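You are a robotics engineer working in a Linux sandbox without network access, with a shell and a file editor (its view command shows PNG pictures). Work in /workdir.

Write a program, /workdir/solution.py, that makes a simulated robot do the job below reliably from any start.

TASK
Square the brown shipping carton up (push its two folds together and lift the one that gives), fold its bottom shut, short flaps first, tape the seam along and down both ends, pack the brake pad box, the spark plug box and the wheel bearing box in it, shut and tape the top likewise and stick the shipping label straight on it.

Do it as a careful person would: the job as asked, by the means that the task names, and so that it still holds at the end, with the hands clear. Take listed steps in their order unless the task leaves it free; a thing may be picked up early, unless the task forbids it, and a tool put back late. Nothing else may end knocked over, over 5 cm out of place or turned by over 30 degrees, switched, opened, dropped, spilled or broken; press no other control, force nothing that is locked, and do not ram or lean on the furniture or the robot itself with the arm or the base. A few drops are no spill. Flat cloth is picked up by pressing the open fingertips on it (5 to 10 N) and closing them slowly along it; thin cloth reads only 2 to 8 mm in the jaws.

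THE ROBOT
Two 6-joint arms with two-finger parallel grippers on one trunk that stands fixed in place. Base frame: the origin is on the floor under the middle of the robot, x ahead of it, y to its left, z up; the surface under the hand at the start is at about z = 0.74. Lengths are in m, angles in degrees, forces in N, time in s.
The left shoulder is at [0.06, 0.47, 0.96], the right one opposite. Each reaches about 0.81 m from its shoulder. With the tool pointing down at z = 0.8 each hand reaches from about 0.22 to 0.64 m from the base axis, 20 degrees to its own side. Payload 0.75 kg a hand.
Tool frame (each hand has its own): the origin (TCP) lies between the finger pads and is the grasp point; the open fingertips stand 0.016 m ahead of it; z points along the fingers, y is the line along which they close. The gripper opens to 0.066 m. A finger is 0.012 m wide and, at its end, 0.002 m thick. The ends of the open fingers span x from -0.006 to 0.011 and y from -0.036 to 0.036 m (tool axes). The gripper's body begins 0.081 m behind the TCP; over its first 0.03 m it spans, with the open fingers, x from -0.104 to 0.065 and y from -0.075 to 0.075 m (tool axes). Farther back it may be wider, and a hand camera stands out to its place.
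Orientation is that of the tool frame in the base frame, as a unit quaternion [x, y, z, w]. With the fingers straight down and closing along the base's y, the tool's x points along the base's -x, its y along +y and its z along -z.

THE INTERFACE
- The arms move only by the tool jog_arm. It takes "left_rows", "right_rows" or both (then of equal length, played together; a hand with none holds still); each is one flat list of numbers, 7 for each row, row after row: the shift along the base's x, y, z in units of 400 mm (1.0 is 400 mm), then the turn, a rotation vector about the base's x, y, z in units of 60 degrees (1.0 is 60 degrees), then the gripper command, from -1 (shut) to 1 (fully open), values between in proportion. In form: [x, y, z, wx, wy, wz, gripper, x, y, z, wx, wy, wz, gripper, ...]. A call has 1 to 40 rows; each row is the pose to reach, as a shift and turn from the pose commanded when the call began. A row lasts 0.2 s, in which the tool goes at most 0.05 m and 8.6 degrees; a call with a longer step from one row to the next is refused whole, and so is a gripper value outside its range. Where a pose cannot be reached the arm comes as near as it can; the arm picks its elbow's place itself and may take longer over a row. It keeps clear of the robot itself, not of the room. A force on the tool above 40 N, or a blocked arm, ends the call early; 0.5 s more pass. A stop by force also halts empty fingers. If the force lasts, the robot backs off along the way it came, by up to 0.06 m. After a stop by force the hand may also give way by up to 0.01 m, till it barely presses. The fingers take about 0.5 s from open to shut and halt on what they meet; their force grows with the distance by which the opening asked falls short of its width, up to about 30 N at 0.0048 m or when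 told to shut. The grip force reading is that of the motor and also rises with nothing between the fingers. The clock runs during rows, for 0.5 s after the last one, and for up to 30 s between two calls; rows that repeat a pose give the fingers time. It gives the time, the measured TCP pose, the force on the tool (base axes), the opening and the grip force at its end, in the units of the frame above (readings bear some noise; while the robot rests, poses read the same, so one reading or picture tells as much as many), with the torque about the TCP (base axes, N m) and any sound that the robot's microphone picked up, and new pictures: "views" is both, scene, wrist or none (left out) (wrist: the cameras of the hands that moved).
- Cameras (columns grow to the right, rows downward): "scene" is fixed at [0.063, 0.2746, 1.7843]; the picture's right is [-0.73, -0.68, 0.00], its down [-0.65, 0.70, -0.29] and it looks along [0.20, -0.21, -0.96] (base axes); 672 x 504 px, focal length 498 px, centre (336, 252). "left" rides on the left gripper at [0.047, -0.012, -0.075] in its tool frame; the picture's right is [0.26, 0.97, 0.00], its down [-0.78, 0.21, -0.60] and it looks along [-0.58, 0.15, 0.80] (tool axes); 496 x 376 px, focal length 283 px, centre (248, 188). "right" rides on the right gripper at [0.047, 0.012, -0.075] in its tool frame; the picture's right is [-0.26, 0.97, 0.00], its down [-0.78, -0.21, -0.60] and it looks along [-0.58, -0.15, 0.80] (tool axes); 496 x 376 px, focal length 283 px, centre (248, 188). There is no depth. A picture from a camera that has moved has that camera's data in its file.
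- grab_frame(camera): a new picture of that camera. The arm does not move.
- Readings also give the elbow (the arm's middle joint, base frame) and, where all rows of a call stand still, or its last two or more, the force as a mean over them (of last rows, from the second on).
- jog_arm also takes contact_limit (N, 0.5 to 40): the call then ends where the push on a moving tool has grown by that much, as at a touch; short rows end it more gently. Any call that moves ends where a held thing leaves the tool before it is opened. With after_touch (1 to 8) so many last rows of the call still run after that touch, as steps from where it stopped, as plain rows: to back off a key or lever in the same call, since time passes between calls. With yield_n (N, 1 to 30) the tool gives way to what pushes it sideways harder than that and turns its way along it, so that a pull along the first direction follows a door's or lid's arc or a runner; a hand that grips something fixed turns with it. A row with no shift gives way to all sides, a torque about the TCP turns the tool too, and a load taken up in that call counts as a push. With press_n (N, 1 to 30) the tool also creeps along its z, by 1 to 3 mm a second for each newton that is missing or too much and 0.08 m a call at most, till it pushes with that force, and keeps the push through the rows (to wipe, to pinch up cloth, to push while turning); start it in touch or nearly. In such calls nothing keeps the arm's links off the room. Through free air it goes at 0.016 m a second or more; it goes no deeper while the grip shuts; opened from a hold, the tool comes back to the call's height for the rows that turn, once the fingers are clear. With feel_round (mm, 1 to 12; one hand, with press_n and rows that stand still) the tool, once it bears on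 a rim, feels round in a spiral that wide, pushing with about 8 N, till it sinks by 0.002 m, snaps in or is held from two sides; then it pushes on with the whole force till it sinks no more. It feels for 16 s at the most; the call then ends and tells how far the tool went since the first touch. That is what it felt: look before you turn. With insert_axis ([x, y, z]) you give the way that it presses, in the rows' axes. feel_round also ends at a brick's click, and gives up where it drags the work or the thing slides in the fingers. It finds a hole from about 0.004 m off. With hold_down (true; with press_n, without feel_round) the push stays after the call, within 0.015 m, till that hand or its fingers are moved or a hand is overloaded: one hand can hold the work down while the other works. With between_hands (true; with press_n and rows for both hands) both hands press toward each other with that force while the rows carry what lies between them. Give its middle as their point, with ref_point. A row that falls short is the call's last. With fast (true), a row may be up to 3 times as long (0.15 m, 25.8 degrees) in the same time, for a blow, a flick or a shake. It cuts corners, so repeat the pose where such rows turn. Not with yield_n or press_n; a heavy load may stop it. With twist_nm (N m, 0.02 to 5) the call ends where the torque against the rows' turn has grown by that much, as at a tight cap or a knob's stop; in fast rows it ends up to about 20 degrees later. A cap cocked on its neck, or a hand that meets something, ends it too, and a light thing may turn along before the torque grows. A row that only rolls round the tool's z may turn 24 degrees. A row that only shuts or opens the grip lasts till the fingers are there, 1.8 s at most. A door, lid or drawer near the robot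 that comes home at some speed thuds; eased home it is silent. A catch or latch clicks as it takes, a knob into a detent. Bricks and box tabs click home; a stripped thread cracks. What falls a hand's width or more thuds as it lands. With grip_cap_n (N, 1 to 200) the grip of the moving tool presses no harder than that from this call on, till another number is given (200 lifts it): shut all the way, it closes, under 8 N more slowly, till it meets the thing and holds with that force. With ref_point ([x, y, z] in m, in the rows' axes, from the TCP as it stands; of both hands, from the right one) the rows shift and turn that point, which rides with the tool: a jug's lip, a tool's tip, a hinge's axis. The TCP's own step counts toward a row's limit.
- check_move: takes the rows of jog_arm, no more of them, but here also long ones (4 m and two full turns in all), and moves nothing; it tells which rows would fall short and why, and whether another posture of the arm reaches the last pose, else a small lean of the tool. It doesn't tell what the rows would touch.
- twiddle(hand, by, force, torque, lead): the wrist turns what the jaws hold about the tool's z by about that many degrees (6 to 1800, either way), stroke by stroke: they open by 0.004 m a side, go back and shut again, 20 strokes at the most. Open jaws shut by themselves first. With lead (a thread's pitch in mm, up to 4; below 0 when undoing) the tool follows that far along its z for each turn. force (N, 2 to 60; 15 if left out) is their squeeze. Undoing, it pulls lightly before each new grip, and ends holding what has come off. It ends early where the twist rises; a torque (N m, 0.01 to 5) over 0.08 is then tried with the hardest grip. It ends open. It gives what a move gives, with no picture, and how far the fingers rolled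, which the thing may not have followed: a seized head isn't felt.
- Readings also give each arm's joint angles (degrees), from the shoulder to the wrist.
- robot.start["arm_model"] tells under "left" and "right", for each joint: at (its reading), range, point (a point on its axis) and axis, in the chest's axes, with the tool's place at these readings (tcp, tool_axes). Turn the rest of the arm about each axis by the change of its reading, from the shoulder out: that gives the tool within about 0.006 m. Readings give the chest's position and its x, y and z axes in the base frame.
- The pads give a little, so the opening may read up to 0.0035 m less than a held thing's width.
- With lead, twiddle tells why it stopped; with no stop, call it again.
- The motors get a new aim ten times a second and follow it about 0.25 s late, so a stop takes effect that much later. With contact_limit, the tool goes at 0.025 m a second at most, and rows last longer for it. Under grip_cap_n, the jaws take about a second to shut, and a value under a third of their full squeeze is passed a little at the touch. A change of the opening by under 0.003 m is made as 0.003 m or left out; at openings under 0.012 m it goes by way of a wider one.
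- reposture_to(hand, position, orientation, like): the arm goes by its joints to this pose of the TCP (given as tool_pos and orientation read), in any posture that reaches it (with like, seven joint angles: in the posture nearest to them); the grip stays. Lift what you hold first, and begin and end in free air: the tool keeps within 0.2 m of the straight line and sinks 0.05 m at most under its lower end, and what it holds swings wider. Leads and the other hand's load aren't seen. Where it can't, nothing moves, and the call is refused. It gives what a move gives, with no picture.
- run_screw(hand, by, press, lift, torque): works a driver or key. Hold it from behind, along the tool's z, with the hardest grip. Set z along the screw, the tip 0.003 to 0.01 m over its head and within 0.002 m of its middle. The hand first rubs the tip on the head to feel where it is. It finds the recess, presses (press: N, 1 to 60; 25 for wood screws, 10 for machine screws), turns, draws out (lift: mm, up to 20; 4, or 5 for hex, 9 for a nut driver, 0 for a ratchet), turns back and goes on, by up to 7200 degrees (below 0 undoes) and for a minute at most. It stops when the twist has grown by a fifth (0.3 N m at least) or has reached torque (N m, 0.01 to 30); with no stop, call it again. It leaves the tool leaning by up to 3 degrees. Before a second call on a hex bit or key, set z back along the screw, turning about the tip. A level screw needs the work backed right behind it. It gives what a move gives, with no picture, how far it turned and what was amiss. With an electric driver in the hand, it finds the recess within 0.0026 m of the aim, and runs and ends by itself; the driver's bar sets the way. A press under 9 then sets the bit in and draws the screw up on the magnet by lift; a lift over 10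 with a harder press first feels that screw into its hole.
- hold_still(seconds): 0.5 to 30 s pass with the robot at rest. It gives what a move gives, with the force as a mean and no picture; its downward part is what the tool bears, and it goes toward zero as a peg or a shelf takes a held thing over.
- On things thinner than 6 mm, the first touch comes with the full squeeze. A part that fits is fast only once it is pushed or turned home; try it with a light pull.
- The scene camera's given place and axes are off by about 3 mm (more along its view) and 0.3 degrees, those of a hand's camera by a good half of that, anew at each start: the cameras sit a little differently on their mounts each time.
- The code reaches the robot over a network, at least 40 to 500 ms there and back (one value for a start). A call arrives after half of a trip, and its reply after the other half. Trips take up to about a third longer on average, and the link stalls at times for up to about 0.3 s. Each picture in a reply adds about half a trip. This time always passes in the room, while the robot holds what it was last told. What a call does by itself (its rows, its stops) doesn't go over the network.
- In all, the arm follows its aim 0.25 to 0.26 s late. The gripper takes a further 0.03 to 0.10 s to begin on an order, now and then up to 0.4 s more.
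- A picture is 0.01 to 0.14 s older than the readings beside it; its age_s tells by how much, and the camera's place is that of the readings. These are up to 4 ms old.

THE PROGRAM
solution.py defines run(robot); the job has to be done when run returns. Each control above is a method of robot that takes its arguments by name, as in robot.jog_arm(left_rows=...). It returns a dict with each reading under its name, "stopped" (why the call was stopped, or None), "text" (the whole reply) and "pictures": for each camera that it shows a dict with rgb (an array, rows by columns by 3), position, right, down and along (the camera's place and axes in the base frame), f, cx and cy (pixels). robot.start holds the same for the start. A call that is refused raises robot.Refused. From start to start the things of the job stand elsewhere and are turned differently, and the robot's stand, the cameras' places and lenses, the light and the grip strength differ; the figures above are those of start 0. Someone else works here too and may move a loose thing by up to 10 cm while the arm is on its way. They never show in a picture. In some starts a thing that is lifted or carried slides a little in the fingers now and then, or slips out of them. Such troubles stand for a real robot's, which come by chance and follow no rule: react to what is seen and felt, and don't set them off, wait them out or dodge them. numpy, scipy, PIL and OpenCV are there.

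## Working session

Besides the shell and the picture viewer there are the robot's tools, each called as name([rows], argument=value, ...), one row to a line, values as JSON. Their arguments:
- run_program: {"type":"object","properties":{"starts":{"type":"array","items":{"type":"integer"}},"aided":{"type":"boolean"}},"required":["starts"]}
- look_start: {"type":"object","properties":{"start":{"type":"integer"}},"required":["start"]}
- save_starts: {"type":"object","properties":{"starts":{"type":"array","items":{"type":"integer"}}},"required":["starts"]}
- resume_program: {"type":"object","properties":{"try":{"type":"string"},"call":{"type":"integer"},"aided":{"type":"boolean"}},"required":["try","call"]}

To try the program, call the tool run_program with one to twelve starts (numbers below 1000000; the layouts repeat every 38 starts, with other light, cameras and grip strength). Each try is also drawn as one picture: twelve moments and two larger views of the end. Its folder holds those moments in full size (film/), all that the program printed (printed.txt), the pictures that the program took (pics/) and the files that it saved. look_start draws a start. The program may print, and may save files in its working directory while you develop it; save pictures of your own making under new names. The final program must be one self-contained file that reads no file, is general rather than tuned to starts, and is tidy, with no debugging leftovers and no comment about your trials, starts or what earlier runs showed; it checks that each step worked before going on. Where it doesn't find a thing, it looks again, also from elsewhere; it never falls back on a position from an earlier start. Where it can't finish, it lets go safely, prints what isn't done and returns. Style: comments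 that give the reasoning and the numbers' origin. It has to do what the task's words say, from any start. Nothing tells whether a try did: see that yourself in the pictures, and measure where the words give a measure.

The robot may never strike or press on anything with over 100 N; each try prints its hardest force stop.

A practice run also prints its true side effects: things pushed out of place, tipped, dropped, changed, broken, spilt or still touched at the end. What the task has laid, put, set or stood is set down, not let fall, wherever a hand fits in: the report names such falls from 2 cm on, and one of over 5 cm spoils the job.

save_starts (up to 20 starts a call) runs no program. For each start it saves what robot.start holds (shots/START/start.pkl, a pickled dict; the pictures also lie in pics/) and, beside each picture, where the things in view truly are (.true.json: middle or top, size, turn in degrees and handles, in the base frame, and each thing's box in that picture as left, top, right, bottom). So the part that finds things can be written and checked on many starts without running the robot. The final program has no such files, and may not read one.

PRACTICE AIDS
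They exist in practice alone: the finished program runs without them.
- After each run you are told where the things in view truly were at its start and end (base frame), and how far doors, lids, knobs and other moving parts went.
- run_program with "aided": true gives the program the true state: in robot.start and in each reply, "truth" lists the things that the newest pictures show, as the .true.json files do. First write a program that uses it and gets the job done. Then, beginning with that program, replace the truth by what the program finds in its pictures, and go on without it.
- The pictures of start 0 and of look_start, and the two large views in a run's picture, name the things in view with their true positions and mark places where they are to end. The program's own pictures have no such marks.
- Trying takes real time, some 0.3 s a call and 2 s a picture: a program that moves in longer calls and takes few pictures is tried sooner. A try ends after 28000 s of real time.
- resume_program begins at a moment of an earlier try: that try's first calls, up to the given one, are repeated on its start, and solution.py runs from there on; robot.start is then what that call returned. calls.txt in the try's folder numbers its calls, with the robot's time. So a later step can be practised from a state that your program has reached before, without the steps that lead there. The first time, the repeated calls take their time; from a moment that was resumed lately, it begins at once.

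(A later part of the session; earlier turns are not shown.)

run_program(starts=[1,2,3,5,8,9,10,11,15,19,20,24], aided=true)

```text
start 1: the program ran to its end; ended at 1819 s after 765 calls; force stops 0; side effects: none; picture: runs/103_start1/film.png
truly, at the start (base frame, m): brown shipping carton middle [0.358, 0.055, 0.742], turned -90.0 degrees; brake pad box middle [0.321, 0.306, 0.755], turned 114.0 degrees; brown shipping carton inside top [0.313, 0.055, 0.828], turned -90.0 degrees; spark plug box middle [0.223, 0.28, 0.752], turned -94.0 degrees; wheel bearing box middle [0.223, -0.34, 0.752], turned -84.0 degrees; shipping label middle [0.443, 0.305, 0.815], turned -90.0 degrees; brown shipping carton back wall middle [0.358, -0.115, 0.752], turned to 178.0 degrees (shut 90.0, open 0.0); brown shipping carton back bottom flap middle [0.264, -0.115, 0.752], turned to 0.0 degrees (shut 90.0, open 0.0); label feeder middle [0.469, 0.305, 0.777], turned -90.0 degrees; brown shipping carton back top flap middle [0.452, -0.115, 0.752], turned to 0.0 degrees (shut 90.0, open 0.0); brown shipping carton left wall middle [0.358, 0.09, 0.749], turned to 2.0 degrees (shut 90.0, open 0.0); brown shipping carton front bottom flap middle [0.264, 0.055, 0.742], turned to 0.0 degrees (shut 90.0, open 0.0); brown shipping carton front top flap middle [0.452, 0.055, 0.742], turned to 0.0 degrees (shut 90.0, open 0.0); brown shipping carton left bottom flap middle [0.268, 0.09, 0.749], turned to 0.0 degrees (shut 90.0, open 0.0); brown shipping carton left top flap middle [0.448, 0.09, 0.749], turned to 0.0 degrees (shut 90.0, open 0.0); red tape gun middle [0.382, -0.381, 0.769], turned 10.0 degrees
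truly, at the end (base frame, m): brake pad box middle [0.35, -0.048, 0.761], turned 160.0 degrees; brown shipping carton inside top [0.37, -0.013, 0.748], turned 161.0 degrees; shipping label middle [0.443, 0.305, 0.815], turned -90.0 degrees; red tape gun middle [0.41, -0.376, 0.769], turned 13.0 degrees
truly, parts that move: brown shipping carton back wall turns from 90 (shut) to 0 (open) degrees: 178 at the start, 45 to 178 on the way, 92.1 at the end; brown shipping carton back bottom flap turns from 90 (shut) to 0 (open) degrees: 0 at the start, -2.1 to 90.4 on the way, 90 at the end; brown shipping carton back top flap turns from 90 (shut) to 0 (open) degrees: 0 at the start, -0.8 to 90.4 on the way, 53.5 at the end; brown shipping carton left wall turns from 90 (shut) to 0 (open) degrees: 2 at the start, 2 to 135 on the way, 87.9 at the end; brown shipping carton front bottom flap turns from 90 (shut) to 0 (open) degrees: 0 at the start, -3.8 to 90.4 on the way, 90 at the end; brown shipping carton front top flap turns from 90 (shut) to 0 (open) degrees: 0 at the start, -1.5 to 90.4 on the way, 53.4 at the end; brown shipping carton left bottom flap turns from 90 (shut) to 0 (open) degrees: 0 at the start, 0 to 154.1 on the way, 89.7 at the end; brown shipping carton left top flap turns from 90 (shut) to 0 (open) degrees: 0 at the start, 0 to 153.7 on the way, 93.8 at the end

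start 2: the program ran to its end; ended at 1207 s after 618 calls; force stops 0; side effects: none; picture: runs/103_start2/film.png
truly, at the start (base frame, m): brown shipping carton middle [0.414, 0.14, 0.742], turned -73.0 degrees; brake pad box middle [0.331, 0.478, 0.755], turned 15.0 degrees; brown shipping carton inside top [0.371, 0.127, 0.828], turned -73.0 degrees; spark plug box middle [0.379, 0.335, 0.752], turned -84.0 degrees; wheel bearing box middle [0.352, -0.208, 0.752], turned -86.0 degrees; shipping label middle [0.582, 0.318, 0.815], turned -74.0 degrees; brown shipping carton back bottom flap middle [0.374, -0.05, 0.752], turned to 0.0 degrees (shut 90.0, open 0.0); brown shipping carton front bottom flap middle [0.324, 0.112, 0.742], turned to 0.0 degrees (shut 90.0, open 0.0); brown shipping carton left bottom flap middle [0.318, 0.147, 0.749], turned to 0.0 degrees (shut 90.0, open 0.0); brown shipping carton back wall middle [0.464, -0.023, 0.752], turned to 178.0 degrees (shut 90.0, open 0.0); brown shipping carton left wall middle [0.404, 0.173, 0.749], turned to 2.0 degrees (shut 90.0, open 0.0); brown shipping carton left top flap middle [0.49, 0.2, 0.749], turned to 0.0 degrees (shut 90.0, open 0.0); brown shipping carton back top flap middle [0.554, 0.005, 0.752], turned to 0.0 degrees (shut 90.0, open 0.0); label feeder middle [0.607, 0.325, 0.777], turned -74.0 degrees; brown shipping carton front top flap middle [0.504, 0.167, 0.742], turned to 0.0 degrees (shut 90.0, open 0.0); red tape gun middle [0.433, -0.31, 0.769], turned 10.0 degrees
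truly, at the end (base frame, m): brown shipping carton middle [0.329, -0.094, 0.792], turned 162.0 degrees; shipping label middle [0.367, 0.032, 0.845], turned -109.0 degrees
truly, parts that move: brown shipping carton back bottom flap turns from 90 (shut) to 0 (open) degrees: 0 at the start, -1.5 to 90.4 on the way, 90 at the end; brown shipping carton front bottom flap turns from 90 (shut) to 0 (open) degrees: 0 at the start, -2.6 to 90.4 on the way, 90 at the end; brown shipping carton left bottom flap turns from 90 (shut) to 0 (open) degrees: 0 at the start, 0 to 153.7 on the way, 89.7 at the end; brown shipping carton back wall turns from 90 (shut) to 0 (open) degrees: 178 at the start, 45 to 178 on the way, 92.3 at the end; brown shipping carton left wall turns from 90 (shut) to 0 (open) degrees: 2 at the start, 2 to 135 on the way, 87.7 at the end; brown shipping carton left top flap turns from 90 (shut) to 0 (open) degrees: 0 at the start, 0 to 153.6 on the way, 93.7 at the end; brown shipping carton back top flap turns from 90 (shut) to 0 (open) degrees: 0 at the start, -2.3 to 90.4 on the way, 90.3 at the end; brown shipping carton front top flap turns from 90 (shut) to 0 (open) degrees: 0 at the start, -3.1 to 90.4 on the way, 90.3 at the end

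start 3: the program ran to its end; ended at 1581 s after 640 calls; force stops 0; side effects: none; picture: runs/103_start3/film.png
truly, at the start (base frame, m): brake pad box middle [0.388, 0.351, 0.755], turned -105.0 degrees; brown shipping carton inside top [0.301, 0.112, 0.828], turned -74.0 degrees; spark plug box middle [0.284, 0.379, 0.752], turned -124.0 degrees; wheel bearing box middle [0.393, -0.192, 0.752], turned -75.0 degrees; shipping label middle [0.483, 0.412, 0.815], turned -86.0 degrees; label feeder middle [0.509, 0.414, 0.777], turned -86.0 degrees; brown shipping carton back bottom flap middle [0.301, -0.065, 0.752], turned to 0.0 degrees (shut 90.0, open 0.0); brown shipping carton back wall middle [0.391, -0.039, 0.752], turned to 178.0 degrees (shut 90.0, open 0.0); brown shipping carton left top flap middle [0.42, 0.183, 0.749], turned to 0.0 degrees (shut 90.0, open 0.0); brown shipping carton front bottom flap middle [0.253, 0.098, 0.742], turned to 0.0 degrees (shut 90.0, open 0.0); brown shipping carton left bottom flap middle [0.247, 0.133, 0.749], turned to 0.0 degrees (shut 90.0, open 0.0); brown shipping carton left wall middle [0.334, 0.158, 0.749], turned to 2.0 degrees (shut 90.0, open 0.0); brown shipping carton front top flap middle [0.434, 0.151, 0.742], turned to 0.0 degrees (shut 90.0, open 0.0); brown shipping carton back top flap middle [0.481, -0.012, 0.752], turned to 0.0 degrees (shut 90.0, open 0.0)
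truly, at the end (base frame, m): brown shipping carton middle [0.327, -0.085, 0.792], turned 162.0 degrees; shipping label middle [0.364, 0.04, 0.845], turned -108.0 degrees; label feeder middle [0.509, 0.414, 0.777], turned -86.0 degrees; red tape gun middle [0.442, -0.349, 0.769], turned -10.0 degrees
truly, parts that move: brown shipping carton back bottom flap turns from 90 (shut) to 0 (open) degrees: 0 at the start, -3.1 to 90.3 on the way, 90 at the end; brown shipping carton back wall turns from 90 (shut) to 0 (open) degrees: 178 at the start, 45 to 178 on the way, 92.2 at the end; brown shipping carton left top flap turns from 90 (shut) to 0 (open) degrees: 0 at the start, 0 to 153.4 on the way, 93.6 at the end; brown shipping carton front bottom flap turns from 90 (shut) to 0 (open) degrees: 0 at the start, -4.1 to 90.4 on the way, 90 at the end; brown shipping carton left bottom flap turns from 90 (shut) to 0 (open) degrees: 0 at the start, 0 to 154.7 on the way, 89.7 at the end; brown shipping carton left wall turns from 90 (shut) to 0 (open) degrees: 2 at the start, 2 to 135 on the way, 87.8 at the end; brown shipping carton front top flap turns from 90 (shut) to 0 (open) degrees: 0 at the start, -1.8 to 90.4 on the way, 90.3 at the end; brown shipping carton back top flap turns from 90 (shut) to 0 (open) degrees: 0 at the start, -0.3 to 90.4 on the way, 90.3 at the end

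start 5: the program ran to its end; ended at 1411 s after 634 calls; force stops 0; side effects: none; picture: runs/103_start5/film.png
truly, at the start (base frame, m): brown shipping carton middle [0.406, 0.017, 0.742], turned -79.0 degrees; brake pad box middle [0.388, 0.237, 0.755], turned -174.0 degrees; brown shipping carton inside top [0.362, 0.008, 0.828], turned -79.0 degrees; spark plug box middle [0.445, 0.405, 0.752], turned -175.0 degrees; wheel bearing box middle [0.268, -0.285, 0.752], turned -103.0 degrees; shipping label middle [0.564, 0.279, 0.815], turned -98.0 degrees; brown shipping carton back bottom flap middle [0.346, -0.168, 0.752], turned to 0.0 degrees (shut 90.0, open 0.0); brown shipping carton front bottom flap middle [0.314, -0.001, 0.742], turned to 0.0 degrees (shut 90.0, open 0.0); brown shipping carton back wall middle [0.438, -0.15, 0.752], turned to 178.0 degrees (shut 90.0, open 0.0); brown shipping carton left bottom flap middle [0.311, 0.034, 0.749], turned to 0.0 degrees (shut 90.0, open 0.0); brown shipping carton left wall middle [0.399, 0.051, 0.749], turned to 2.0 degrees (shut 90.0, open 0.0); brown shipping carton back top flap middle [0.53, -0.132, 0.752], turned to 0.0 degrees (shut 90.0, open 0.0); brown shipping carton front top flap middle [0.498, 0.035, 0.742], turned to 0.0 degrees (shut 90.0, open 0.0); label feeder middle [0.59, 0.276, 0.777], turned -98.0 degrees; brown shipping carton left top flap middle [0.488, 0.068, 0.749], turned to 0.0 degrees (shut 90.0, open 0.0); red tape gun middle [0.412, -0.431, 0.769], turned 19.0 degrees
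truly, at the end (base frame, m): brown shipping carton middle [0.321, -0.091, 0.792], turned 161.0 degrees; shipping label middle [0.356, 0.033, 0.845], turned -109.0 degrees; red tape gun middle [0.414, -0.428, 0.769], turned 20.0 degrees
truly, parts that move: brown shipping carton back bottom flap turns from 90 (shut) to 0 (open) degrees: 0 at the start, -2.3 to 90.4 on the way, 90 at the end; brown shipping carton front bottom flap turns from 90 (shut) to 0 (open) degrees: 0 at the start, -4.5 to 90.4 on the way, 90 at the end; brown shipping carton back wall turns from 90 (shut) to 0 (open) degrees: 178 at the start, 45 to 178 on the way, 92.2 at the end; brown shipping carton left bottom flap turns from 90 (shut) to 0 (open) degrees: 0 at the start, 0 to 153.9 on the way, 89.7 at the end; brown shipping carton left wall turns from 90 (shut) to 0 (open) degrees: 2 at the start, 2 to 135 on the way, 87.8 at the end; brown shipping carton back top flap turns from 90 (shut) to 0 (open) degrees: 0 at the start, -0.5 to 90.4 on the way, 90.3 at the end; brown shipping carton front top flap turns from 90 (shut) to 0 (open) degrees: 0 at the start, -1.6 to 90.4 on the way, 90.2 at the end; brown shipping carton left top flap turns from 90 (shut) to 0 (open) degrees: 0 at the start, 0 to 153.9 on the way, 93.9 at the end

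start 8: the program ran to its end; ended at 1337 s after 651 calls; force stops 0; side effects: none; picture: runs/103_start8/film.png
truly, at the start (base frame, m): brown shipping carton middle [0.458, 0.105, 0.742], turned -90.0 degrees; brake pad box middle [0.38, 0.299, 0.755], turned 151.0 degrees; brown shipping carton inside top [0.413, 0.105, 0.828], turned -90.0 degrees; spark plug box middle [0.537, 0.257, 0.752], turned 174.0 degrees; wheel bearing box middle [0.323, -0.29, 0.752], turned -84.0 degrees; shipping label middle [0.543, 0.355, 0.815], turned -90.0 degrees; brown shipping carton back bottom flap middle [0.364, -0.065, 0.752], turned to 0.0 degrees (shut 90.0, open 0.0); brown shipping carton front bottom flap middle [0.364, 0.105, 0.742], turned to 0.0 degrees (shut 90.0, open 0.0); brown shipping carton back wall middle [0.458, -0.065, 0.752], turned to 178.0 degrees (shut 90.0, open 0.0); brown shipping carton left bottom flap middle [0.368, 0.14, 0.749], turned to 0.0 degrees (shut 90.0, open 0.0); label feeder middle [0.569, 0.355, 0.777], turned -90.0 degrees; brown shipping carton left wall middle [0.458, 0.14, 0.749], turned to 2.0 degrees (shut 90.0, open 0.0); brown shipping carton back top flap middle [0.552, -0.065, 0.752], turned to 0.0 degrees (shut 90.0, open 0.0); brown shipping carton front top flap middle [0.552, 0.105, 0.742], turned to 0.0 degrees (shut 90.0, open 0.0); brown shipping carton left top flap middle [0.548, 0.14, 0.749], turned to 0.0 degrees (shut 90.0, open 0.0); red tape gun middle [0.482, -0.331, 0.769], turned 10.0 degrees
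truly, at the end (base frame, m): brown shipping carton middle [0.335, -0.08, 0.792], turned 163.0 degrees; shipping label middle [0.371, 0.045, 0.845], turned -108.0 degrees
truly, parts that move: brown shipping carton back bottom flap turns from 90 (shut) to 0 (open) degrees: 0 at the start, -2.1 to 90.4 on the way, 90 at the end; brown shipping carton front bottom flap turns from 90 (shut) to 0 (open) degrees: 0 at the start, -3.7 to 90.4 on the way, 90 at the end; brown shipping carton back wall turns from 90 (shut) to 0 (open) degrees: 178 at the start, 45 to 178 on the way, 92.2 at the end; brown shipping carton left bottom flap turns from 90 (shut) to 0 (open) degrees: 0 at the start, 0 to 155.2 on the way, 89.7 at the end; brown shipping carton left wall turns from 90 (shut) to 0 (open) degrees: 2 at the start, 2 to 135 on the way, 87.7 at the end; brown shipping carton back top flap turns from 90 (shut) to 0 (open) degrees: 0 at the start, -1.4 to 90.4 on the way, 90.3 at the end; brown shipping carton front top flap turns from 90 (shut) to 0 (open) degrees: 0 at the start, -0.1 to 90.4 on the way, 90.2 at the end; brown shipping carton left top flap turns from 90 (shut) to 0 (open) degrees: 0 at the start, 0 to 153.5 on the way, 93.7 at the end

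start 9: the program ran to its end; ended at 1220 s after 627 calls; force stops 0; side effects: none; picture: runs/103_start9/film.png
truly, at the start (base frame, m): brown shipping carton middle [0.363, 0.169, 0.742], turned -78.0 degrees; brake pad box middle [0.427, 0.396, 0.755], turned -38.0 degrees; brown shipping carton inside top [0.32, 0.16, 0.828], turned -78.0 degrees; spark plug box middle [0.311, 0.361, 0.752], turned 68.0 degrees; wheel bearing box middle [0.264, -0.198, 0.752], turned -86.0 degrees; shipping label middle [0.559, 0.378, 0.815], turned -97.0 degrees; brown shipping carton back bottom flap middle [0.306, -0.016, 0.752], turned to 0.0 degrees (shut 90.0, open 0.0); brown shipping carton back wall middle [0.398, 0.003, 0.752], turned to 178.0 degrees (shut 90.0, open 0.0); label feeder middle [0.585, 0.374, 0.777], turned -97.0 degrees; brown shipping carton front bottom flap middle [0.272, 0.15, 0.742], turned to 0.0 degrees (shut 90.0, open 0.0); brown shipping carton left top flap middle [0.444, 0.222, 0.749], turned to 0.0 degrees (shut 90.0, open 0.0); brown shipping carton left wall middle [0.356, 0.203, 0.749], turned to 2.0 degrees (shut 90.0, open 0.0); brown shipping carton left bottom flap middle [0.268, 0.185, 0.749], turned to 0.0 degrees (shut 90.0, open 0.0); brown shipping carton back top flap middle [0.49, 0.022, 0.752], turned to 0.0 degrees (shut 90.0, open 0.0); brown shipping carton front top flap middle [0.455, 0.188, 0.742], turned to 0.0 degrees (shut 90.0, open 0.0)
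truly, at the end (base frame, m): shipping label middle [0.347, 0.013, 0.845], turned -111.0 degrees
truly, parts that move: brown shipping carton back bottom flap turns from 90 (shut) to 0 (open) degrees: 0 at the start, -1.8 to 90.4 on the way, 90 at the end; brown shipping carton back wall turns from 90 (shut) to 0 (open) degrees: 178 at the start, 45 to 178 on the way, 92.2 at the end; brown shipping carton front bottom flap turns from 90 (shut) to 0 (open) degrees: 0 at the start, -2.1 to 90.4 on the way, 90 at the end; brown shipping carton left top flap turns from 90 (shut) to 0 (open) degrees: 0 at the start, 0 to 145.1 on the way, 90 at the end; brown shipping carton left wall turns from 90 (shut) to 0 (open) degrees: 2 at the start, 2 to 135 on the way, 87.8 at the end; brown shipping carton left bottom flap turns from 90 (shut) to 0 (open) degrees: 0 at the start, 0 to 153.9 on the way, 89.7 at the end; brown shipping carton back top flap turns from 90 (shut) to 0 (open) degrees: 0 at the start, -0.7 to 90.3 on the way, 90.3 at the end; brown shipping carton front top flap turns from 90 (shut) to 0 (open) degrees: 0 at the start, -5.9 to 90.3 on the way, 90.2 at the end

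start 10: the program ran to its end; ended at 1089 s after 543 calls; force stops 0; side effects: none; picture: runs/103_start10/film.png
truly, at the start (base frame, m): brown shipping carton middle [0.358, 0.055, 0.742], turned -90.0 degrees; brake pad box middle [0.29, 0.387, 0.755], turned 132.0 degrees; brown shipping carton inside top [0.313, 0.055, 0.828], turned -90.0 degrees; spark plug box middle [0.238, 0.231, 0.752], turned -105.0 degrees; wheel bearing box middle [0.223, -0.34, 0.752], turned -84.0 degrees; shipping label middle [0.443, 0.305, 0.815], turned -90.0 degrees; label feeder middle [0.469, 0.305, 0.777], turned -90.0 degrees; brown shipping carton back bottom flap middle [0.264, -0.115, 0.752], turned to 0.0 degrees (shut 90.0, open 0.0); brown shipping carton front bottom flap middle [0.264, 0.055, 0.742], turned to 0.0 degrees (shut 90.0, open 0.0); brown shipping carton left bottom flap middle [0.268, 0.09, 0.749], turned to 0.0 degrees (shut 90.0, open 0.0); brown shipping carton back wall middle [0.358, -0.115, 0.752], turned to 178.0 degrees (shut 90.0, open 0.0); brown shipping carton left wall middle [0.358, 0.09, 0.749], turned to 2.0 degrees (shut 90.0, open 0.0); brown shipping carton back top flap middle [0.452, -0.115, 0.752], turned to 0.0 degrees (shut 90.0, open 0.0); brown shipping carton front top flap middle [0.452, 0.055, 0.742], turned to 0.0 degrees (shut 90.0, open 0.0); brown shipping carton left top flap middle [0.448, 0.09, 0.749], turned to 0.0 degrees (shut 90.0, open 0.0)
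truly, at the end (base frame, m): brown shipping carton middle [0.336, -0.09, 0.792], turned 161.0 degrees; brake pad box middle [0.343, -0.043, 0.761], turned 159.0 degrees; brown shipping carton inside top [0.365, -0.009, 0.748], turned 161.0 degrees; spark plug box middle [0.367, 0.037, 0.758], turned 160.0 degrees; wheel bearing box middle [0.362, 0.031, 0.782], turned 71.0 degrees; shipping label middle [0.443, 0.305, 0.815], turned -90.0 degrees; red tape gun middle [0.375, -0.44, 0.769], turned 19.0 degrees
truly, parts that move: brown shipping carton back bottom flap turns from 90 (shut) to 0 (open) degrees: 0 at the start, -2.6 to 90.4 on the way, 90 at the end; brown shipping carton front bottom flap turns from 90 (shut) to 0 (open) degrees: 0 at the start, -4.7 to 90.4 on the way, 90 at the end; brown shipping carton left bottom flap turns from 90 (shut) to 0 (open) degrees: 0 at the start, 0 to 153.4 on the way, 89.9 at the end; brown shipping carton back wall turns from 90 (shut) to 0 (open) degrees: 178 at the start, 45 to 178 on the way, 92.2 at the end; brown shipping carton left wall turns from 90 (shut) to 0 (open) degrees: 2 at the start, 2 to 135 on the way, 87.8 at the end; brown shipping carton back top flap turns from 90 (shut) to 0 (open) degrees: 0 at the start, -1.3 to 90.3 on the way, 53.4 at the end; brown shipping carton front top flap turns from 90 (shut) to 0 (open) degrees: 0 at the start, -3.8 to 87.8 on the way, 51.7 at the end; brown shipping carton left top flap turns from 90 (shut) to 0 (open) degrees: 0 at the start, 0 to 154 on the way, 94 at the end

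start 11: the program ran to its end; ended at 1268 s after 638 calls; force stops 0; side effects: none; picture: runs/103_start11/film.png
truly, at the start (base frame, m): brown shipping carton middle [0.467, 0.089, 0.742], turned -84.0 degrees; brake pad box middle [0.273, 0.246, 0.755], turned 2.0 degrees; brown shipping carton inside top [0.422, 0.084, 0.828], turned -84.0 degrees; spark plug box middle [0.362, 0.314, 0.752], turned 78.0 degrees; wheel bearing box middle [0.254, -0.192, 0.752], turned -86.0 degrees; shipping label middle [0.523, 0.311, 0.815], turned -73.0 degrees; brown shipping carton front bottom flap middle [0.373, 0.079, 0.742], turned to 0.0 degrees (shut 90.0, open 0.0); brown shipping carton back bottom flap middle [0.392, -0.09, 0.752], turned to 0.0 degrees (shut 90.0, open 0.0); brown shipping carton left bottom flap middle [0.373, 0.115, 0.749], turned to 0.0 degrees (shut 90.0, open 0.0); brown shipping carton back wall middle [0.485, -0.08, 0.752], turned to 178.0 degrees (shut 90.0, open 0.0); brown shipping carton left wall middle [0.463, 0.124, 0.749], turned to 2.0 degrees (shut 90.0, open 0.0); label feeder middle [0.548, 0.319, 0.777], turned -73.0 degrees; brown shipping carton front top flap middle [0.56, 0.099, 0.742], turned to 0.0 degrees (shut 90.0, open 0.0); brown shipping carton left top flap middle [0.552, 0.134, 0.749], turned to 0.0 degrees (shut 90.0, open 0.0); brown shipping carton back top flap middle [0.578, -0.07, 0.752], turned to 0.0 degrees (shut 90.0, open 0.0)
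truly, at the end (base frame, m): brown shipping carton middle [0.331, -0.105, 0.792], turned 160.0 degrees; shipping label middle [0.367, 0.015, 0.845], turned -111.0 degrees
truly, parts that move: brown shipping carton front bottom flap turns from 90 (shut) to 0 (open) degrees: 0 at the start, -3.1 to 90.4 on the way, 90 at the end; brown shipping carton back bottom flap turns from 90 (shut) to 0 (open) degrees: 0 at the start, -2 to 90.4 on the way, 90 at the end; brown shipping carton left bottom flap turns from 90 (shut) to 0 (open) degrees: 0 at the start, 0 to 154.6 on the way, 89.7 at the end; brown shipping carton back wall turns from 90 (shut) to 0 (open) degrees: 178 at the start, 45 to 178 on the way, 92.2 at the end; brown shipping carton left wall turns from 90 (shut) to 0 (open) degrees: 2 at the start, 2 to 135 on the way, 87.8 at the end; brown shipping carton front top flap turns from 90 (shut) to 0 (open) degrees: 0 at the start, -6.1 to 90.4 on the way, 90.3 at the end; brown shipping carton left top flap turns from 90 (shut) to 0 (open) degrees: 0 at the start, 0 to 154 on the way, 93.9 at the end; brown shipping carton back top flap turns from 90 (shut) to 0 (open) degrees: 0 at the start, -1.5 to 90.4 on the way, 90.3 at the end

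start 15: the program ran to its end; ended at 1410 s after 636 calls; force stops 0; side effects: none; picture: runs/103_start15/film.png
truly, at the start (base frame, m): brown shipping carton middle [0.39, 0.095, 0.742], turned -96.0 degrees; brake pad box middle [0.329, 0.313, 0.755], turned 76.0 degrees; brown shipping carton inside top [0.345, 0.1, 0.828], turned -96.0 degrees; spark plug box middle [0.344, 0.45, 0.752], turned 179.0 degrees; wheel bearing box middle [0.223, -0.29, 0.752], turned -84.0 degrees; shipping label middle [0.443, 0.355, 0.815], turned -90.0 degrees; label feeder middle [0.469, 0.355, 0.777], turned -90.0 degrees; brown shipping carton back bottom flap middle [0.278, -0.064, 0.752], turned to 0.0 degrees (shut 90.0, open 0.0); brown shipping carton front bottom flap middle [0.296, 0.105, 0.742], turned to 0.0 degrees (shut 90.0, open 0.0); brown shipping carton back wall middle [0.371, -0.074, 0.752], turned to 178.0 degrees (shut 90.0, open 0.0); brown shipping carton left bottom flap middle [0.304, 0.14, 0.749], turned to 0.0 degrees (shut 90.0, open 0.0); brown shipping carton left wall middle [0.393, 0.13, 0.749], turned to 2.0 degrees (shut 90.0, open 0.0); brown shipping carton back top flap middle [0.464, -0.084, 0.752], turned to 0.0 degrees (shut 90.0, open 0.0); brown shipping carton left top flap middle [0.483, 0.12, 0.749], turned to 0.0 degrees (shut 90.0, open 0.0); brown shipping carton front top flap middle [0.483, 0.084, 0.742], turned to 0.0 degrees (shut 90.0, open 0.0)
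truly, at the end (base frame, m): brown shipping carton middle [0.324, -0.104, 0.792], turned 159.0 degrees; shipping label middle [0.371, 0.017, 0.845], turned -110.0 degrees; red tape gun middle [0.404, -0.331, 0.769], turned 11.0 degrees; label feeder middle [0.469, 0.355, 0.777], turned -90.0 degrees
truly, parts that move: brown shipping carton back bottom flap turns from 90 (shut) to 0 (open) degrees: 0 at the start, -2.2 to 90.4 on the way, 90 at the end; brown shipping carton front bottom flap turns from 90 (shut) to 0 (open) degrees: 0 at the start, -3.7 to 90.4 on the way, 90 at the end; brown shipping carton back wall turns from 90 (shut) to 0 (open) degrees: 178 at the start, 45 to 178 on the way, 92.3 at the end; brown shipping carton left bottom flap turns from 90 (shut) to 0 (open) degrees: 0 at the start, 0 to 154.7 on the way, 89.7 at the end; brown shipping carton left wall turns from 90 (shut) to 0 (open) degrees: 2 at the start, 2 to 135 on the way, 87.7 at the end; brown shipping carton back top flap turns from 90 (shut) to 0 (open) degrees: 0 at the start, -1.5 to 90.3 on the way, 90.3 at the end; brown shipping carton left top flap turns from 90 (shut) to 0 (open) degrees: 0 at the start, 0 to 154.1 on the way, 94.1 at the end; brown shipping carton front top flap turns from 90 (shut) to 0 (open) degrees: 0 at the start, -7.2 to 90.4 on the way, 90.3 at the end

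start 19: the program ran to its end; ended at 890 s after 415 calls; force stops 0; side effects: none; picture: runs/103_start19/film.png
truly, at the start (base frame, m): brown shipping carton middle [0.472, 0.061, 0.742], turned -95.0 degrees; brake pad box middle [0.472, 0.379, 0.755], turned 12.0 degrees; brown shipping carton inside top [0.427, 0.065, 0.828], turned -95.0 degrees; spark plug box middle [0.432, 0.237, 0.752], turned 8.0 degrees; wheel bearing box middle [0.352, -0.304, 0.752], turned -72.0 degrees; shipping label middle [0.637, 0.376, 0.815], turned -71.0 degrees; brown shipping carton back bottom flap middle [0.365, -0.101, 0.752], turned to 0.0 degrees (shut 90.0, open 0.0); brown shipping carton back wall middle [0.458, -0.108, 0.752], turned to 178.0 degrees (shut 90.0, open 0.0); brown shipping carton front bottom flap middle [0.378, 0.069, 0.742], turned to 0.0 degrees (shut 90.0, open 0.0); brown shipping carton left bottom flap middle [0.385, 0.103, 0.749], turned to 0.0 degrees (shut 90.0, open 0.0); brown shipping carton left wall middle [0.475, 0.096, 0.749], turned to 2.0 degrees (shut 90.0, open 0.0); brown shipping carton back top flap middle [0.552, -0.116, 0.752], turned to 0.0 degrees (shut 90.0, open 0.0); brown shipping carton front top flap middle [0.565, 0.053, 0.742], turned to 0.0 degrees (shut 90.0, open 0.0); brown shipping carton left top flap middle [0.564, 0.089, 0.749], turned to 0.0 degrees (shut 90.0, open 0.0); red tape gun middle [0.577, -0.31, 0.769], turned 22.0 degrees
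truly, at the end (base frame, m): brown shipping carton middle [0.387, -0.108, 0.876], turned -23.0 degrees; brake pad box middle [0.472, 0.379, 0.755], turned 12.0 degrees; brown shipping carton inside top [0.42, -0.028, 0.921], turned -23.0 degrees; spark plug box middle [0.432, 0.237, 0.752], turned 8.0 degrees; wheel bearing box middle [0.352, -0.304, 0.752], turned -72.0 degrees; shipping label middle [0.637, 0.376, 0.815], turned -71.0 degrees
truly, parts that move: brown shipping carton back bottom flap turns from 90 (shut) to 0 (open) degrees: 0 at the start, -1.4 to 90.3 on the way, 53.4 at the end; brown shipping carton back wall turns from 90 (shut) to 0 (open) degrees: 178 at the start, 45 to 178 on the way, 92.3 at the end; brown shipping carton front bottom flap turns from 90 (shut) to 0 (open) degrees: 0 at the start, -1.7 to 90.4 on the way, 53.5 at the end; brown shipping carton left bottom flap turns from 90 (shut) to 0 (open) degrees: 0 at the start, 0 to 155.1 on the way, 94.5 at the end; brown shipping carton left wall turns from 90 (shut) to 0 (open) degrees: 2 at the start, 2 to 135 on the way, 87.7 at the end; brown shipping carton back top flap turns from 90 (shut) to 0 (open) degrees: 0 at the start, -1.4 to 5 on the way, -1.4 at the end; brown shipping carton front top flap turns from 90 (shut) to 0 (open) degrees: 0 at the start, -0.9 to 4 on the way, 4 at the end; brown shipping carton left top flap turns from 90 (shut) to 0 (open) degrees: 0 at the start, 0 to 0 on the way, 0 at the end

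start 20: the program ran to its end; ended at 876 s after 357 calls; force stops 0; side effects: none; picture: runs/103_start20/film.png
truly, at the start (base frame, m): brown shipping carton middle [0.474, -0.029, 0.742], turned -77.0 degrees; brake pad box middle [0.362, 0.223, 0.755], turned 146.0 degrees; brown shipping carton inside top [0.431, -0.039, 0.828], turned -77.0 degrees; spark plug box middle [0.251, 0.296, 0.752], turned -73.0 degrees; wheel bearing box middle [0.273, -0.246, 0.752], turned -63.0 degrees; shipping label middle [0.525, 0.264, 0.815], turned -67.0 degrees; brown shipping carton left bottom flap middle [0.379, -0.015, 0.749], turned to 0.0 degrees (shut 90.0, open 0.0); brown shipping carton front bottom flap middle [0.383, -0.05, 0.742], turned to 0.0 degrees (shut 90.0, open 0.0); brown shipping carton left wall middle [0.467, 0.005, 0.749], turned to 2.0 degrees (shut 90.0, open 0.0); brown shipping carton back bottom flap middle [0.42, -0.216, 0.752], turned to 0.0 degrees (shut 90.0, open 0.0); brown shipping carton back wall middle [0.512, -0.195, 0.752], turned to 178.0 degrees (shut 90.0, open 0.0); brown shipping carton left top flap middle [0.554, 0.025, 0.749], turned to 0.0 degrees (shut 90.0, open 0.0); brown shipping carton front top flap middle [0.566, -0.009, 0.742], turned to 0.0 degrees (shut 90.0, open 0.0); brown shipping carton back top flap middle [0.603, -0.174, 0.752], turned to 0.0 degrees (shut 90.0, open 0.0); label feeder middle [0.549, 0.274, 0.777], turned -67.0 degrees; leaflet middle [0.744, -0.111, 0.873], turned -79.0 degrees
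truly, at the end (base frame, m): brown shipping carton middle [0.349, 0.033, 0.864], turned 97.0 degrees; spark plug box middle [0.251, 0.296, 0.752], turned -73.0 degrees; wheel bearing box middle [0.273, -0.246, 0.752], turned -63.0 degrees; shipping label middle [0.525, 0.264, 0.815], turned -67.0 degrees; red tape gun middle [0.444, -0.449, 0.769], turned 14.0 degrees; brown shipping carton back wall middle [0.329, 0.206, 0.863], turned to 92.1 degrees (shut 90.0, open 0.0)
truly, parts that move: brown shipping carton left bottom flap turns from 90 (shut) to 0 (open) degrees: 0 at the start, 0 to 153.1 on the way, 91.7 at the end; brown shipping carton front bottom flap turns from 90 (shut) to 0 (open) degrees: 0 at the start, -5 to 90.4 on the way, 90.2 at the end; brown shipping carton left wall turns from 90 (shut) to 0 (open) degrees: 2 at the start, 2 to 135 on the way, 87.8 at the end; brown shipping carton back bottom flap turns from 90 (shut) to 0 (open) degrees: 0 at the start, -3.7 to 90.4 on the way, 90.3 at the end; brown shipping carton back wall turns from 90 (shut) to 0 (open) degrees: 178 at the start, 45 to 178 on the way, 92.1 at the end; brown shipping carton left top flap turns from 90 (shut) to 0 (open) degrees: 0 at the start, 0 to 0 on the way, 0 at the end; brown shipping carton front top flap turns from 90 (shut) to 0 (open) degrees: 0 at the start, -1.4 to 4.5 on the way, 0.4 at the end; brown shipping carton back top flap turns from 90 (shut) to 0 (open) degrees: 0 at the start, -1.3 to 3.4 on the way, 0.5 at the end

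start 24: the program ran to its end; ended at 1278 s after 657 calls; force stops 0; side effects: none; picture: runs/103_start24/film.png
truly, at the start (base frame, m): brown shipping carton middle [0.364, -0.064, 0.742], turned -65.0 degrees; brake pad box middle [0.404, 0.178, 0.755], turned -24.0 degrees; brown shipping carton inside top [0.323, -0.083, 0.828], turned -65.0 degrees; spark plug box middle [0.26, 0.211, 0.752], turned 111.0 degrees; wheel bearing box middle [0.306, -0.443, 0.752], turned -63.0 degrees; shipping label middle [0.436, 0.317, 0.815], turned -64.0 degrees; brown shipping carton back bottom flap middle [0.349, -0.258, 0.752], turned to 0.0 degrees (shut 90.0, open 0.0); brown shipping carton front bottom flap middle [0.279, -0.103, 0.742], turned to 0.0 degrees (shut 90.0, open 0.0); brown shipping carton left bottom flap middle [0.268, -0.07, 0.749], turned to 0.0 degrees (shut 90.0, open 0.0); brown shipping carton back wall middle [0.435, -0.219, 0.752], turned to 178.0 degrees (shut 90.0, open 0.0); brown shipping carton left wall middle [0.349, -0.032, 0.749], turned to 2.0 degrees (shut 90.0, open 0.0); label feeder middle [0.459, 0.328, 0.777], turned -64.0 degrees; brown shipping carton back top flap middle [0.52, -0.18, 0.752], turned to 0.0 degrees (shut 90.0, open 0.0); brown shipping carton front top flap middle [0.449, -0.025, 0.742], turned to 0.0 degrees (shut 90.0, open 0.0); brown shipping carton left top flap middle [0.431, 0.005, 0.749], turned to 0.0 degrees (shut 90.0, open 0.0); red tape gun middle [0.404, -0.448, 0.769], turned 16.0 degrees
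truly, at the end (base frame, m): brown shipping carton middle [0.359, -0.098, 0.792], turned 156.0 degrees; shipping label middle [0.388, 0.028, 0.845], turned -113.0 degrees; red tape gun middle [0.409, -0.443, 0.769], turned 16.0 degrees; label feeder middle [0.459, 0.328, 0.777], turned -64.0 degrees
truly, parts that move: brown shipping carton back bottom flap turns from 90 (shut) to 0 (open) degrees: 0 at the start, -1.5 to 90.4 on the way, 90 at the end; brown shipping carton front bottom flap turns from 90 (shut) to 0 (open) degrees: 0 at the start, -2 to 90.4 on the way, 90 at the end; brown shipping carton left bottom flap turns from 90 (shut) to 0 (open) degrees: 0 at the start, 0 to 154 on the way, 89.7 at the end; brown shipping carton back wall turns from 90 (shut) to 0 (open) degrees: 178 at the start, 45 to 178 on the way, 92.3 at the end; brown shipping carton left wall turns from 90 (shut) to 0 (open) degrees: 2 at the start, 2 to 135 on the way, 87.7 at the end; brown shipping carton back top flap turns from 90 (shut) to 0 (open) degrees: 0 at the start, -1.1 to 90.4 on the way, 90.3 at the end; brown shipping carton front top flap turns from 90 (shut) to 0 (open) degrees: 0 at the start, -4.1 to 90.4 on the way, 90.2 at the end; brown shipping carton left top flap turns from 90 (shut) to 0 (open) degrees: 0 at the start, 0 to 153 on the way, 93.1 at the end
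```

```bash
cd /workdir; dev/s.py 103
```

```text
## 1: SQ  [-5 -5.] 0.63 slide table [0.0026 0.0004] 21.4 71.4 99.2 95.1 arc -5 arc -8 83.8 UP R(left hand out of r) TURN bS(101 101) bL(53 53 94 93)
 bT R(right hand out of ) sight(114 31 38) sight(85 -8 38) far-3(0,-61) far-5(3,-63) far-6(2,-64) far-8(-1,-60) far-9(4,-57) [!the tape does not take hold.] R(right hand out of )+ sight(112 35 36) sight(112 34 44) sight(95 -4 32) far-3(3,-54) far-5(4,-55) far-6(5,-49)r v2rrr v2rrrr v6r back(-147 -12 14) rol [-160 -11 12] 0.81 back(-151 12 17) rol [-161 13 18] 0.77 n3(13,-24,22.6) n4(11,-23,22.6) n5(13,-27,22.9)r n5(12,-32,22.9) n5(15,-36,22.9) n5(15,-46,22.9)r n5(14,-53,22.9) k54 k46s laid40 R(right hand out of )
 FLIP SET P1 slide box in0.92 in0.92 P2 slide box in0.76 in0.76 P3 in0.73 in0.73
 tS(90 90 94 90 93) tL(90 53 90 52 94 90 93)
 tT R(stopped in row 7 r) [!stopped in row 7 (right hand): the held thing left the tool;] sight(111 32 36) sight(115 33 36) sight(112 30 33) sight(112 33 35) [!the gun does not sit in the hand as it should.] sight(109 48 45) sight(114 44 43) sight(106 9 33) sight(110 23 40) [!the gun does not sit in the hand as it should.] R(right hand out of )++++ R(right hand out of )++ sight(113 26 39) sight(84 -2 41) sight(122 14 40) sight(105 12 38) [!the gun does not sit in the hand as it should.] R(right hand out of )++++ R(right hand out of )
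 Not done: tape the top; stick the label 
## 2: SQ  [ 6 -4.] 0.66 slide table [ 0.0036 -0.0002] 20.2 70.0 98.1 93.6 arc -11 86.7 UP TURN bS(98 98) bL(53 53 94 93)
 bT R(right hand out of ) sight(116 17 42) sight(114 -2 39) far-3(-5,-50) far-5(-3,-52)r v-3rrr v-4rrrr v-3rr back(-150 -16 13) rol [-159 -16 10] 0.82 back(-155 14 17) rol [-161 9 15] 0.81 n3(13,-16,22.0)r n4(14,-16,22.0) n5(15,-16,22.0) n5(17,-21,22.2) n5(17,-28,22.2)r n5(16,-36,22.2) n5(16,-44,22.2)r n5(18,-53,22.4) k54 k46s laid42
 FLIP SET P1 in0.84 in0.84 P2 in0.78 in0.78 P3 in0.66 in0.66
 tS(90 90 94 90 94) tL(90 53 90 50 94 90 94)
 tT R(right hand out of )++ sight(114 12 39) sight(116 1 38) far-3(0,-49)r v-2rrr v-7rrr v-5r back(-158 -20 14) rol [-160 -20 15] 0.87 back(-157 15 16) rol [-159 12 14] 0.81 n3(9,-11,21.8) n4(9,-12,21.8) n5(10,-15,22.0)r n5(10,-19,22.0) n5(10,-27,22.0)r n5(10,-35,22.2) n5(10,-43,22.2)r n5(9,-53,22.2) k54sr laid42
 LAB label [ 1 45 0.] -0.8 1.0
 All done.
## 3: SQ  [ 3 -2.] 0.61 slide slide table [0.0034 0.0011] 21.0 70.6 98.4 93.7 arc -6 arc -10 85.5 UP TURN bS(101 102) bL(53 53 94 93)
 bT sight(106 -28 40) sight(106 -2 38) far-3(0,-48)r v3rrr v6rrr v8r back(-152 -10 11) rol [-160 -8 11] 0.78 back(-155 11 16) rol [-159 8 17] 0.74 n3(11,-14,21.8)r n4(12,-11,21.9) n5(12,-12,21.9) n5(13,-18,21.9) n5(14,-25,21.9) n5(15,-32,21.9)r n5(13,-44,21.9)r n5(13,-50,21.9) k54 k46s laid39 R(right hand out of )++
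 FLIP R(right hand out of )++ SET P1 in0.82 in0.82 P2 in0.82 in0.82 P3 in0.76 in0.76
 tS(90 90 94 90 93) tL(90 53 90 53 94 90 93)
 tT sight(107 -28 45) sight(106 -2 39) far-3(-1,-47)r v2rrr v6rrr v9r back(-150 -7 11) rol [-161 -15 9] 0.74 back(-152 21 17) rol [-160 16 14] 0.8 n3(13,-10,21.9)r n4(12,-9,21.9) n5(12,-8,21.9) n5(13,-15,21.9) n5(12,-24,22.0)r n5(13,-33,22.0) n5(12,-41,22.0)r n5(13,-47,22.0) k54 k46s laid40 R(right hand out of )++++
 LAB label [-1 44 0.] -0.1 1.0
 All done.
## 5: SQ  [16 1.] 0.73 slide table [0.0008 0.0009] 21.2 69.8 97.4 94.1 arc -6 arc -8 85.9 UP TURN bS(94 93) bL(53 53 94 93)
 bT sight(120 20 35) sight(111 -3 37) far-3(-2,-51)r v0rrr v1rrrr v5rr back(-157 -14 17) rol [-161 -18 17] 0.84 back(-159 18 17) rol [-160 17 19] 0.86 n3(10,-19,21.8) n4(10,-19,21.8) n5(10,-20,22.1)r n5(9,-28,22.1)r n5(12,-34,22.1) n5(11,-43,22.1)r n5(9,-53,22.1) n5(11,-59,22.1) n5(11,-68,22.3) n5(10,-76,22.3) k54 k46 k38 k30 laid33
 FLIP R(right hand out of )++ SET P1 [!the hand missed the box.] in0.99 in0.99 P2 in0.73 in0.73 P3 in0.81 in0.81
 tS(90 90 94 90 93) tL(90 53 90 53 94 90 93)
 tT R(right hand out of )++ sight(113 16 37) sight(116 -2 37) far-3(3,-52)r v0rrr v-5rrr v-1r back(-156 -17 14) rol [-159 -12 14] 0.9 back(-159 11 12) rol [-161 10 13] 0.87 n3(9,-13,21.8) n4(9,-13,21.8) n5(10,-16,22.1)r n5(10,-22,22.1)r n5(9,-28,22.1) n5(11,-36,22.1) n5(9,-44,22.1)r n5(10,-51,22.1) k54sr laid41
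 LAB label [-4 43 0.] 0.5 1.0
 All done.
## 8: SQ  [15 -0.] 0.73 slide table [0.0018 0.0014] 21.3 70.4 97.8 93.8 arc -9 arc -10 84.2 UP TURN bS(95 93) bL(53 53 95 93)
 bT sight(106 24 33) sight(98 -4 41) far-3(0,-53) far-5(-1,-52)r v-2rrr v0rrrr v7rr back(-148 -16 10) rol [-160 -17 7] 0.8 back(-151 13 19) rol [-160 10 19] 0.77 n3(12,-10,21.8)r n4(12,-6,21.8) n5(13,-6,21.8) n5(13,-15,21.8) n5(12,-24,22.2)r n5(13,-30,22.2) n5(13,-38,22.2) n5(13,-48,22.2)r n5(14,-56,22.2) k54 k46s laid50
 FLIP R(right hand out of ) SET P1 in0.87 in0.87 P2 slide box in0.81 in0.81 P3 in0.7 in0.7
 tS(90 90 94 90 93) tL(90 53 90 53 90 94 93)
 tT sight(107 17 31) sight(107 0 39) far-3(3,-49)r v-1rrr v-7rrr v-1r back(-149 -19 6) rol [-159 -24 5] 0.78 back(-149 18 19) rol [-160 14 14] 0.74 n3(9,-14,21.8)r n4(9,-8,21.8) n5(5,-13,22.2) n5(7,-19,22.2) n5(6,-27,22.2)r n5(5,-36,22.2) n5(6,-44,22.2)r n5(3,-52,22.2) k54sr laid42
 LAB label [ 1 44 0.] -0.8 1.0
 All done.
## 9: SQ  [1 4.] 0.71 slide table [ 0.0024 -0.0007] 20.1 68.3 97.8 93.0 arc -10 arc -11 86.6 UP R(left hand out of r)+ TURN bS(94 93) bL(53 52 94 93)
 bT sight(116 -44 43) sight(102 -2 38) far-3(-4,-52) far-5(-6,-53)r v-4rrr v3rrrr v10rr back(-161 -5 17) rol [-160 -9 20] 0.88 back(-161 14 15) rol [-160 11 17] 0.87 n3(11,-17,21.8) n4(12,-15,21.8) n5(13,-18,21.8)r n5(13,-21,21.8) n5(11,-28,21.8)r n5(12,-35,21.8) n5(12,-45,21.8)r n5(10,-53,21.8) k54 k46 k38s laid38
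 FLIP R(right hand out of )+ SET P1 in1.04 in1.04 P2 in0.27 in0.27 P3 in0.42 in0.42
 tS(90 90 93 90 95) tL(90 53 90 53 89 90 92)
 tT sight(110 -2 30) sight(112 -2 39) far-3(0,-48)r v-3rrr v-3rrr v4r back(-151 -7 20) rol [-159 -8 19] 0.82 back(-150 13 17) rol [-160 14 15] 0.8 n3(4,-14,21.8)r n4(5,-10,21.8) n5(5,-10,21.8) n5(3,-16,21.8) n5(2,-26,21.8)r n5(0,-36,21.8) n5(0,-42,22.1)r n5(1,-49,22.1) k54sr laid41 R(right hand out of )
 LAB label [-12 41 0.] -0.7 1.0
 All done.
## 10: SQ  [-12 0.] 0.66 slide table [ 0.0022 -0.0002] 21.5 69.9 98.5 93.9 arc -8 arc -10 83.6 UP TURN bS(94 93) bL(53 52 94 93)
 bT sight(118 -26 42) sight(111 0 36) far-3(-3,-49) far-5(-3,-49)r v-1rrr v0rrrr v5rr back(-157 -12 14) rol [-160 -14 15] 0.88 back(-159 14 15) rol [-158 12 19] 0.86 n3(10,-16,22.0) n4(12,-18,22.0) n5(12,-20,22.0)r n5(14,-22,22.0)r n5(12,-31,22.0) n5(14,-39,22.0) n5(14,-47,22.0)r n5(14,-56,22.0) k54 k46s laid41 R(right hand out of )
 FLIP SET P1 in0.84 in0.84 P2 slide box in0.81 in0.81 P3 in0.72 in0.72
 tS(90 90 94 90 93) tL(90 53 90 52 94 90 93)
 tT R(stopped in row 4 r) [!stopped in row 4 (right hand): the held thing left the tool;] R(right hand out of )+++ [!a hand does not get to its place.] R(right hand out of )++++ R(right hand out of )+ [!a hand does not get to its place.] R(right hand out of )++++ R(right hand out of )++ [!a hand does not get to its place.] R(right hand out of )++
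 Not done: tape the top; stick the label 
## 11: SQ  [-2 -9.] 0.73 slide table [0.0021 0.0001] 20.3 71.0 98.4 94.7 arc -5 arc -14 arc -12 86.5 UP TURN bS(101 102) bL(53 53 94 93)
 bT sight(116 -33 45) sight(115 -4 36) far-3(-1,-52) far-5(-3,-54)r v-1rrr v6rrrr v10r back(-160 -7 12) rol [-161 -9 14] 0.89 back(-162 14 12) rol [-159 12 16] 0.88 n3(10,-19,21.6) n4(11,-18,21.6)r n5(11,-18,21.6) n5(11,-23,21.6)r n5(11,-30,22.0) n5(11,-38,22.0) n5(8,-47,22.0)r n5(11,-53,22.0) k54 k46s laid42 R(right hand out of )++ [!stopped in row 4 (right hand): the held thing left the tool;]
 FLIP R(left hand out of r) SET P1 [!it is not where it was seen.] slide box in0.9 in0.9 P2 in0.75 in0.75 P3 in0.74 in0.74
 tS(90 90 94 90 93) tL(90 53 90 52 94 90 93)
 tT sight(117 12 36) sight(113 -1 38) far-3(1,-49)r v-3rrr v0rrr v3r back(-156 -11 13) rol [-161 -10 12] 0.88 back(-158 13 17) rol [-160 13 16] 0.88 n3(6,-13,22.0) n4(6,-14,22.0) n5(7,-12,22.0)r n5(8,-20,22.0)r n5(7,-29,22.0) n5(6,-36,22.0) n5(7,-44,22.0)r n5(7,-52,22.0) k54sr laid38 R(right hand out of )
 LAB label [-4 39 0.] -0.3 1.0
 All done.
## 15: SQ  [-4 -9.] 0.73 slide slide box table [0.002 0.0008] 21.6 70.4 97.8 93.4 arc -9 arc -11 83.8 UP TURN bS(101 101) bL(53 53 94 93)
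 bT bared 18 sight(117 3 38) sight(124 0 36) far-3(0,-51) far-5(0,-52)r v0rrr v-1rrrr v2rr back(-156 -15 14) rol [-159 -18 15] 0.87 back(-161 16 17) rol [-160 14 19] 0.87 n3(13,-16,22.0) n4(11,-19,22.0) n5(13,-20,22.0)r n5(12,-24,22.0)r n5(11,-31,22.0) n5(13,-40,22.0) n5(12,-47,22.0)r n5(14,-57,22.0) k54 k46s laid38
 FLIP R(left hand out of r) SET P1 in0.87 in0.87 P2 in0.81 in0.81 P3 [!it is not where it was seen.] in0.78 in0.78
 tS(90 90 94 90 92) tL(90 53 90 52 94 90 91)
 tT bared 13 sight(112 -32 44) sight(111 2 40) far-3(0,-48) far-5(2,-48)r v5rrr v9rrr v11r back(-157 -4 12) rol [-161 -4 11] 0.83 back(-157 14 18) rol [-160 12 16] 0.83 n3(11,-11,21.6) n4(11,-11,21.6) n5(12,-11,21.6)r n5(11,-18,21.6) n5(11,-26,21.6)r n5(11,-35,22.0) n5(11,-43,22.0)r n5(10,-53,22.0) k54sr laid42
 LAB label [ 3 44 0.] 0.8 1.0
 All done.
## 19: SQ R(right hand out of )  [ 8 -0.] 0.68 slide table [0.0035 0.0008] 21.0 71.4 98.1 94.7 arc -5 arc -6 arc -11 84.8 UP R(left hand out of r)+ TURN bS(101 101) bL(53 53 95 93)
 bT sight(117 46 40) sight(113 50 44) sight(115 50 41) sight(116 51 38) [!the gun does not sit in the hand as it should.] R(right hand out of )++ sight(114 43 45) sight(115 45 38) sight(114 44 41) [!a hand does not get to its place.] R(right hand out of )++ sight(113 48 36) sight(116 45 39) sight(118 48 33) sight(117 45 43) [!the gun does not sit in the hand as it should.] R(right hand out of )++ sight(115 46 44) sight(117 47 34) sight(118 49 39) sight(118 49 40) [!the gun does not sit in the hand as it should.] R(right hand out of )+
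 Not done: tape the bottom; turn the cart
## 20: SQ see:gun.34  [-2 10.] 0.74 see:gun.34 table [ 0.0016 -0.0015] 21.7 72.8 98.0 95.5 82.7 UP TURN bS(93 94) bL(53 53 93 93)
 bT see:gun.34 sight(111 12 35) sight(119 -3 36) far-3(-1,-49) far-5(-2,-49)r v-2rrr v2rrrr v6rr back(-148 -9 17) rol [-159 -5 17] 0.82 back(-152 8 14) rol [-161 13 15] 0.81 n3(3,-27,22.6)r n4(3,-22,22.6) n5(1,-30,23.8) n5(1,-42,23.8)r n5(0,-52,23.8) n5(1,-54,23.8) n5(3,-60,23.8) n5(1,-66,23.8) k54 k46s laid32
 FLIP R(right hand out of ) SET bared 144 [!the carton has been moved.] bared 119 [!the carton has been moved.] bared 91 [!the carton has been moved.] see:carton.59 bared 1008 [!the carton has been moved.]
 Not done: set it straight; pack the brak
## 24: SQ  [ 2 -3.] 0.71 slide slide slide box table [ 0.0022 -0.0016] 21.9 69.2 93.2 93.3 arc -6 arc -8 83.1 UP TURN bS(94 93) bL(53 52 94 93)
 bT sight(116 22 39) sight(111 4 37) far-3(-3,-51) far-5(-4,-53)r v-3rrr v-7rrr v1rr back(-157 -17 13) rol [-160 -18 13] 0.92 back(-157 15 15) rol [-160 13 16] 0.87 n3(10,-16,21.9) n4(9,-19,21.9)r n5(10,-19,21.9) n5(7,-26,22.2)r n5(6,-33,22.2) n5(8,-39,22.2) n5(7,-48,22.2)r n5(7,-57,22.2) k54 k46s laid41
 FLIP R(right hand out of )++ SET P1 in0.92 in0.92 P2 slide box in0.75 in0.75 P3 in0.81 in0.81
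 tS(90 90 94 90 94) tL(90 53 90 51 93 90 93)
 tT R(right hand out of ) sight(109 22 38) sight(104 -5 39) far-3(0,-46)r v-5rrr v-6rrr v-2r back(-152 -17 13) rol [-159 -16 13] 0.87 back(-154 13 17) rol [-160 13 16] 0.85 n3(5,-13,21.9) n4(7,-9,21.9) n5(7,-12,21.9)r n5(9,-16,21.9) n5(7,-25,21.9)r n5(10,-35,21.9) n5(9,-42,21.9)r n5(11,-50,21.9) k54sr laid38
 LAB label [-22 40 0.] 1.1 1.0
 All done.
```

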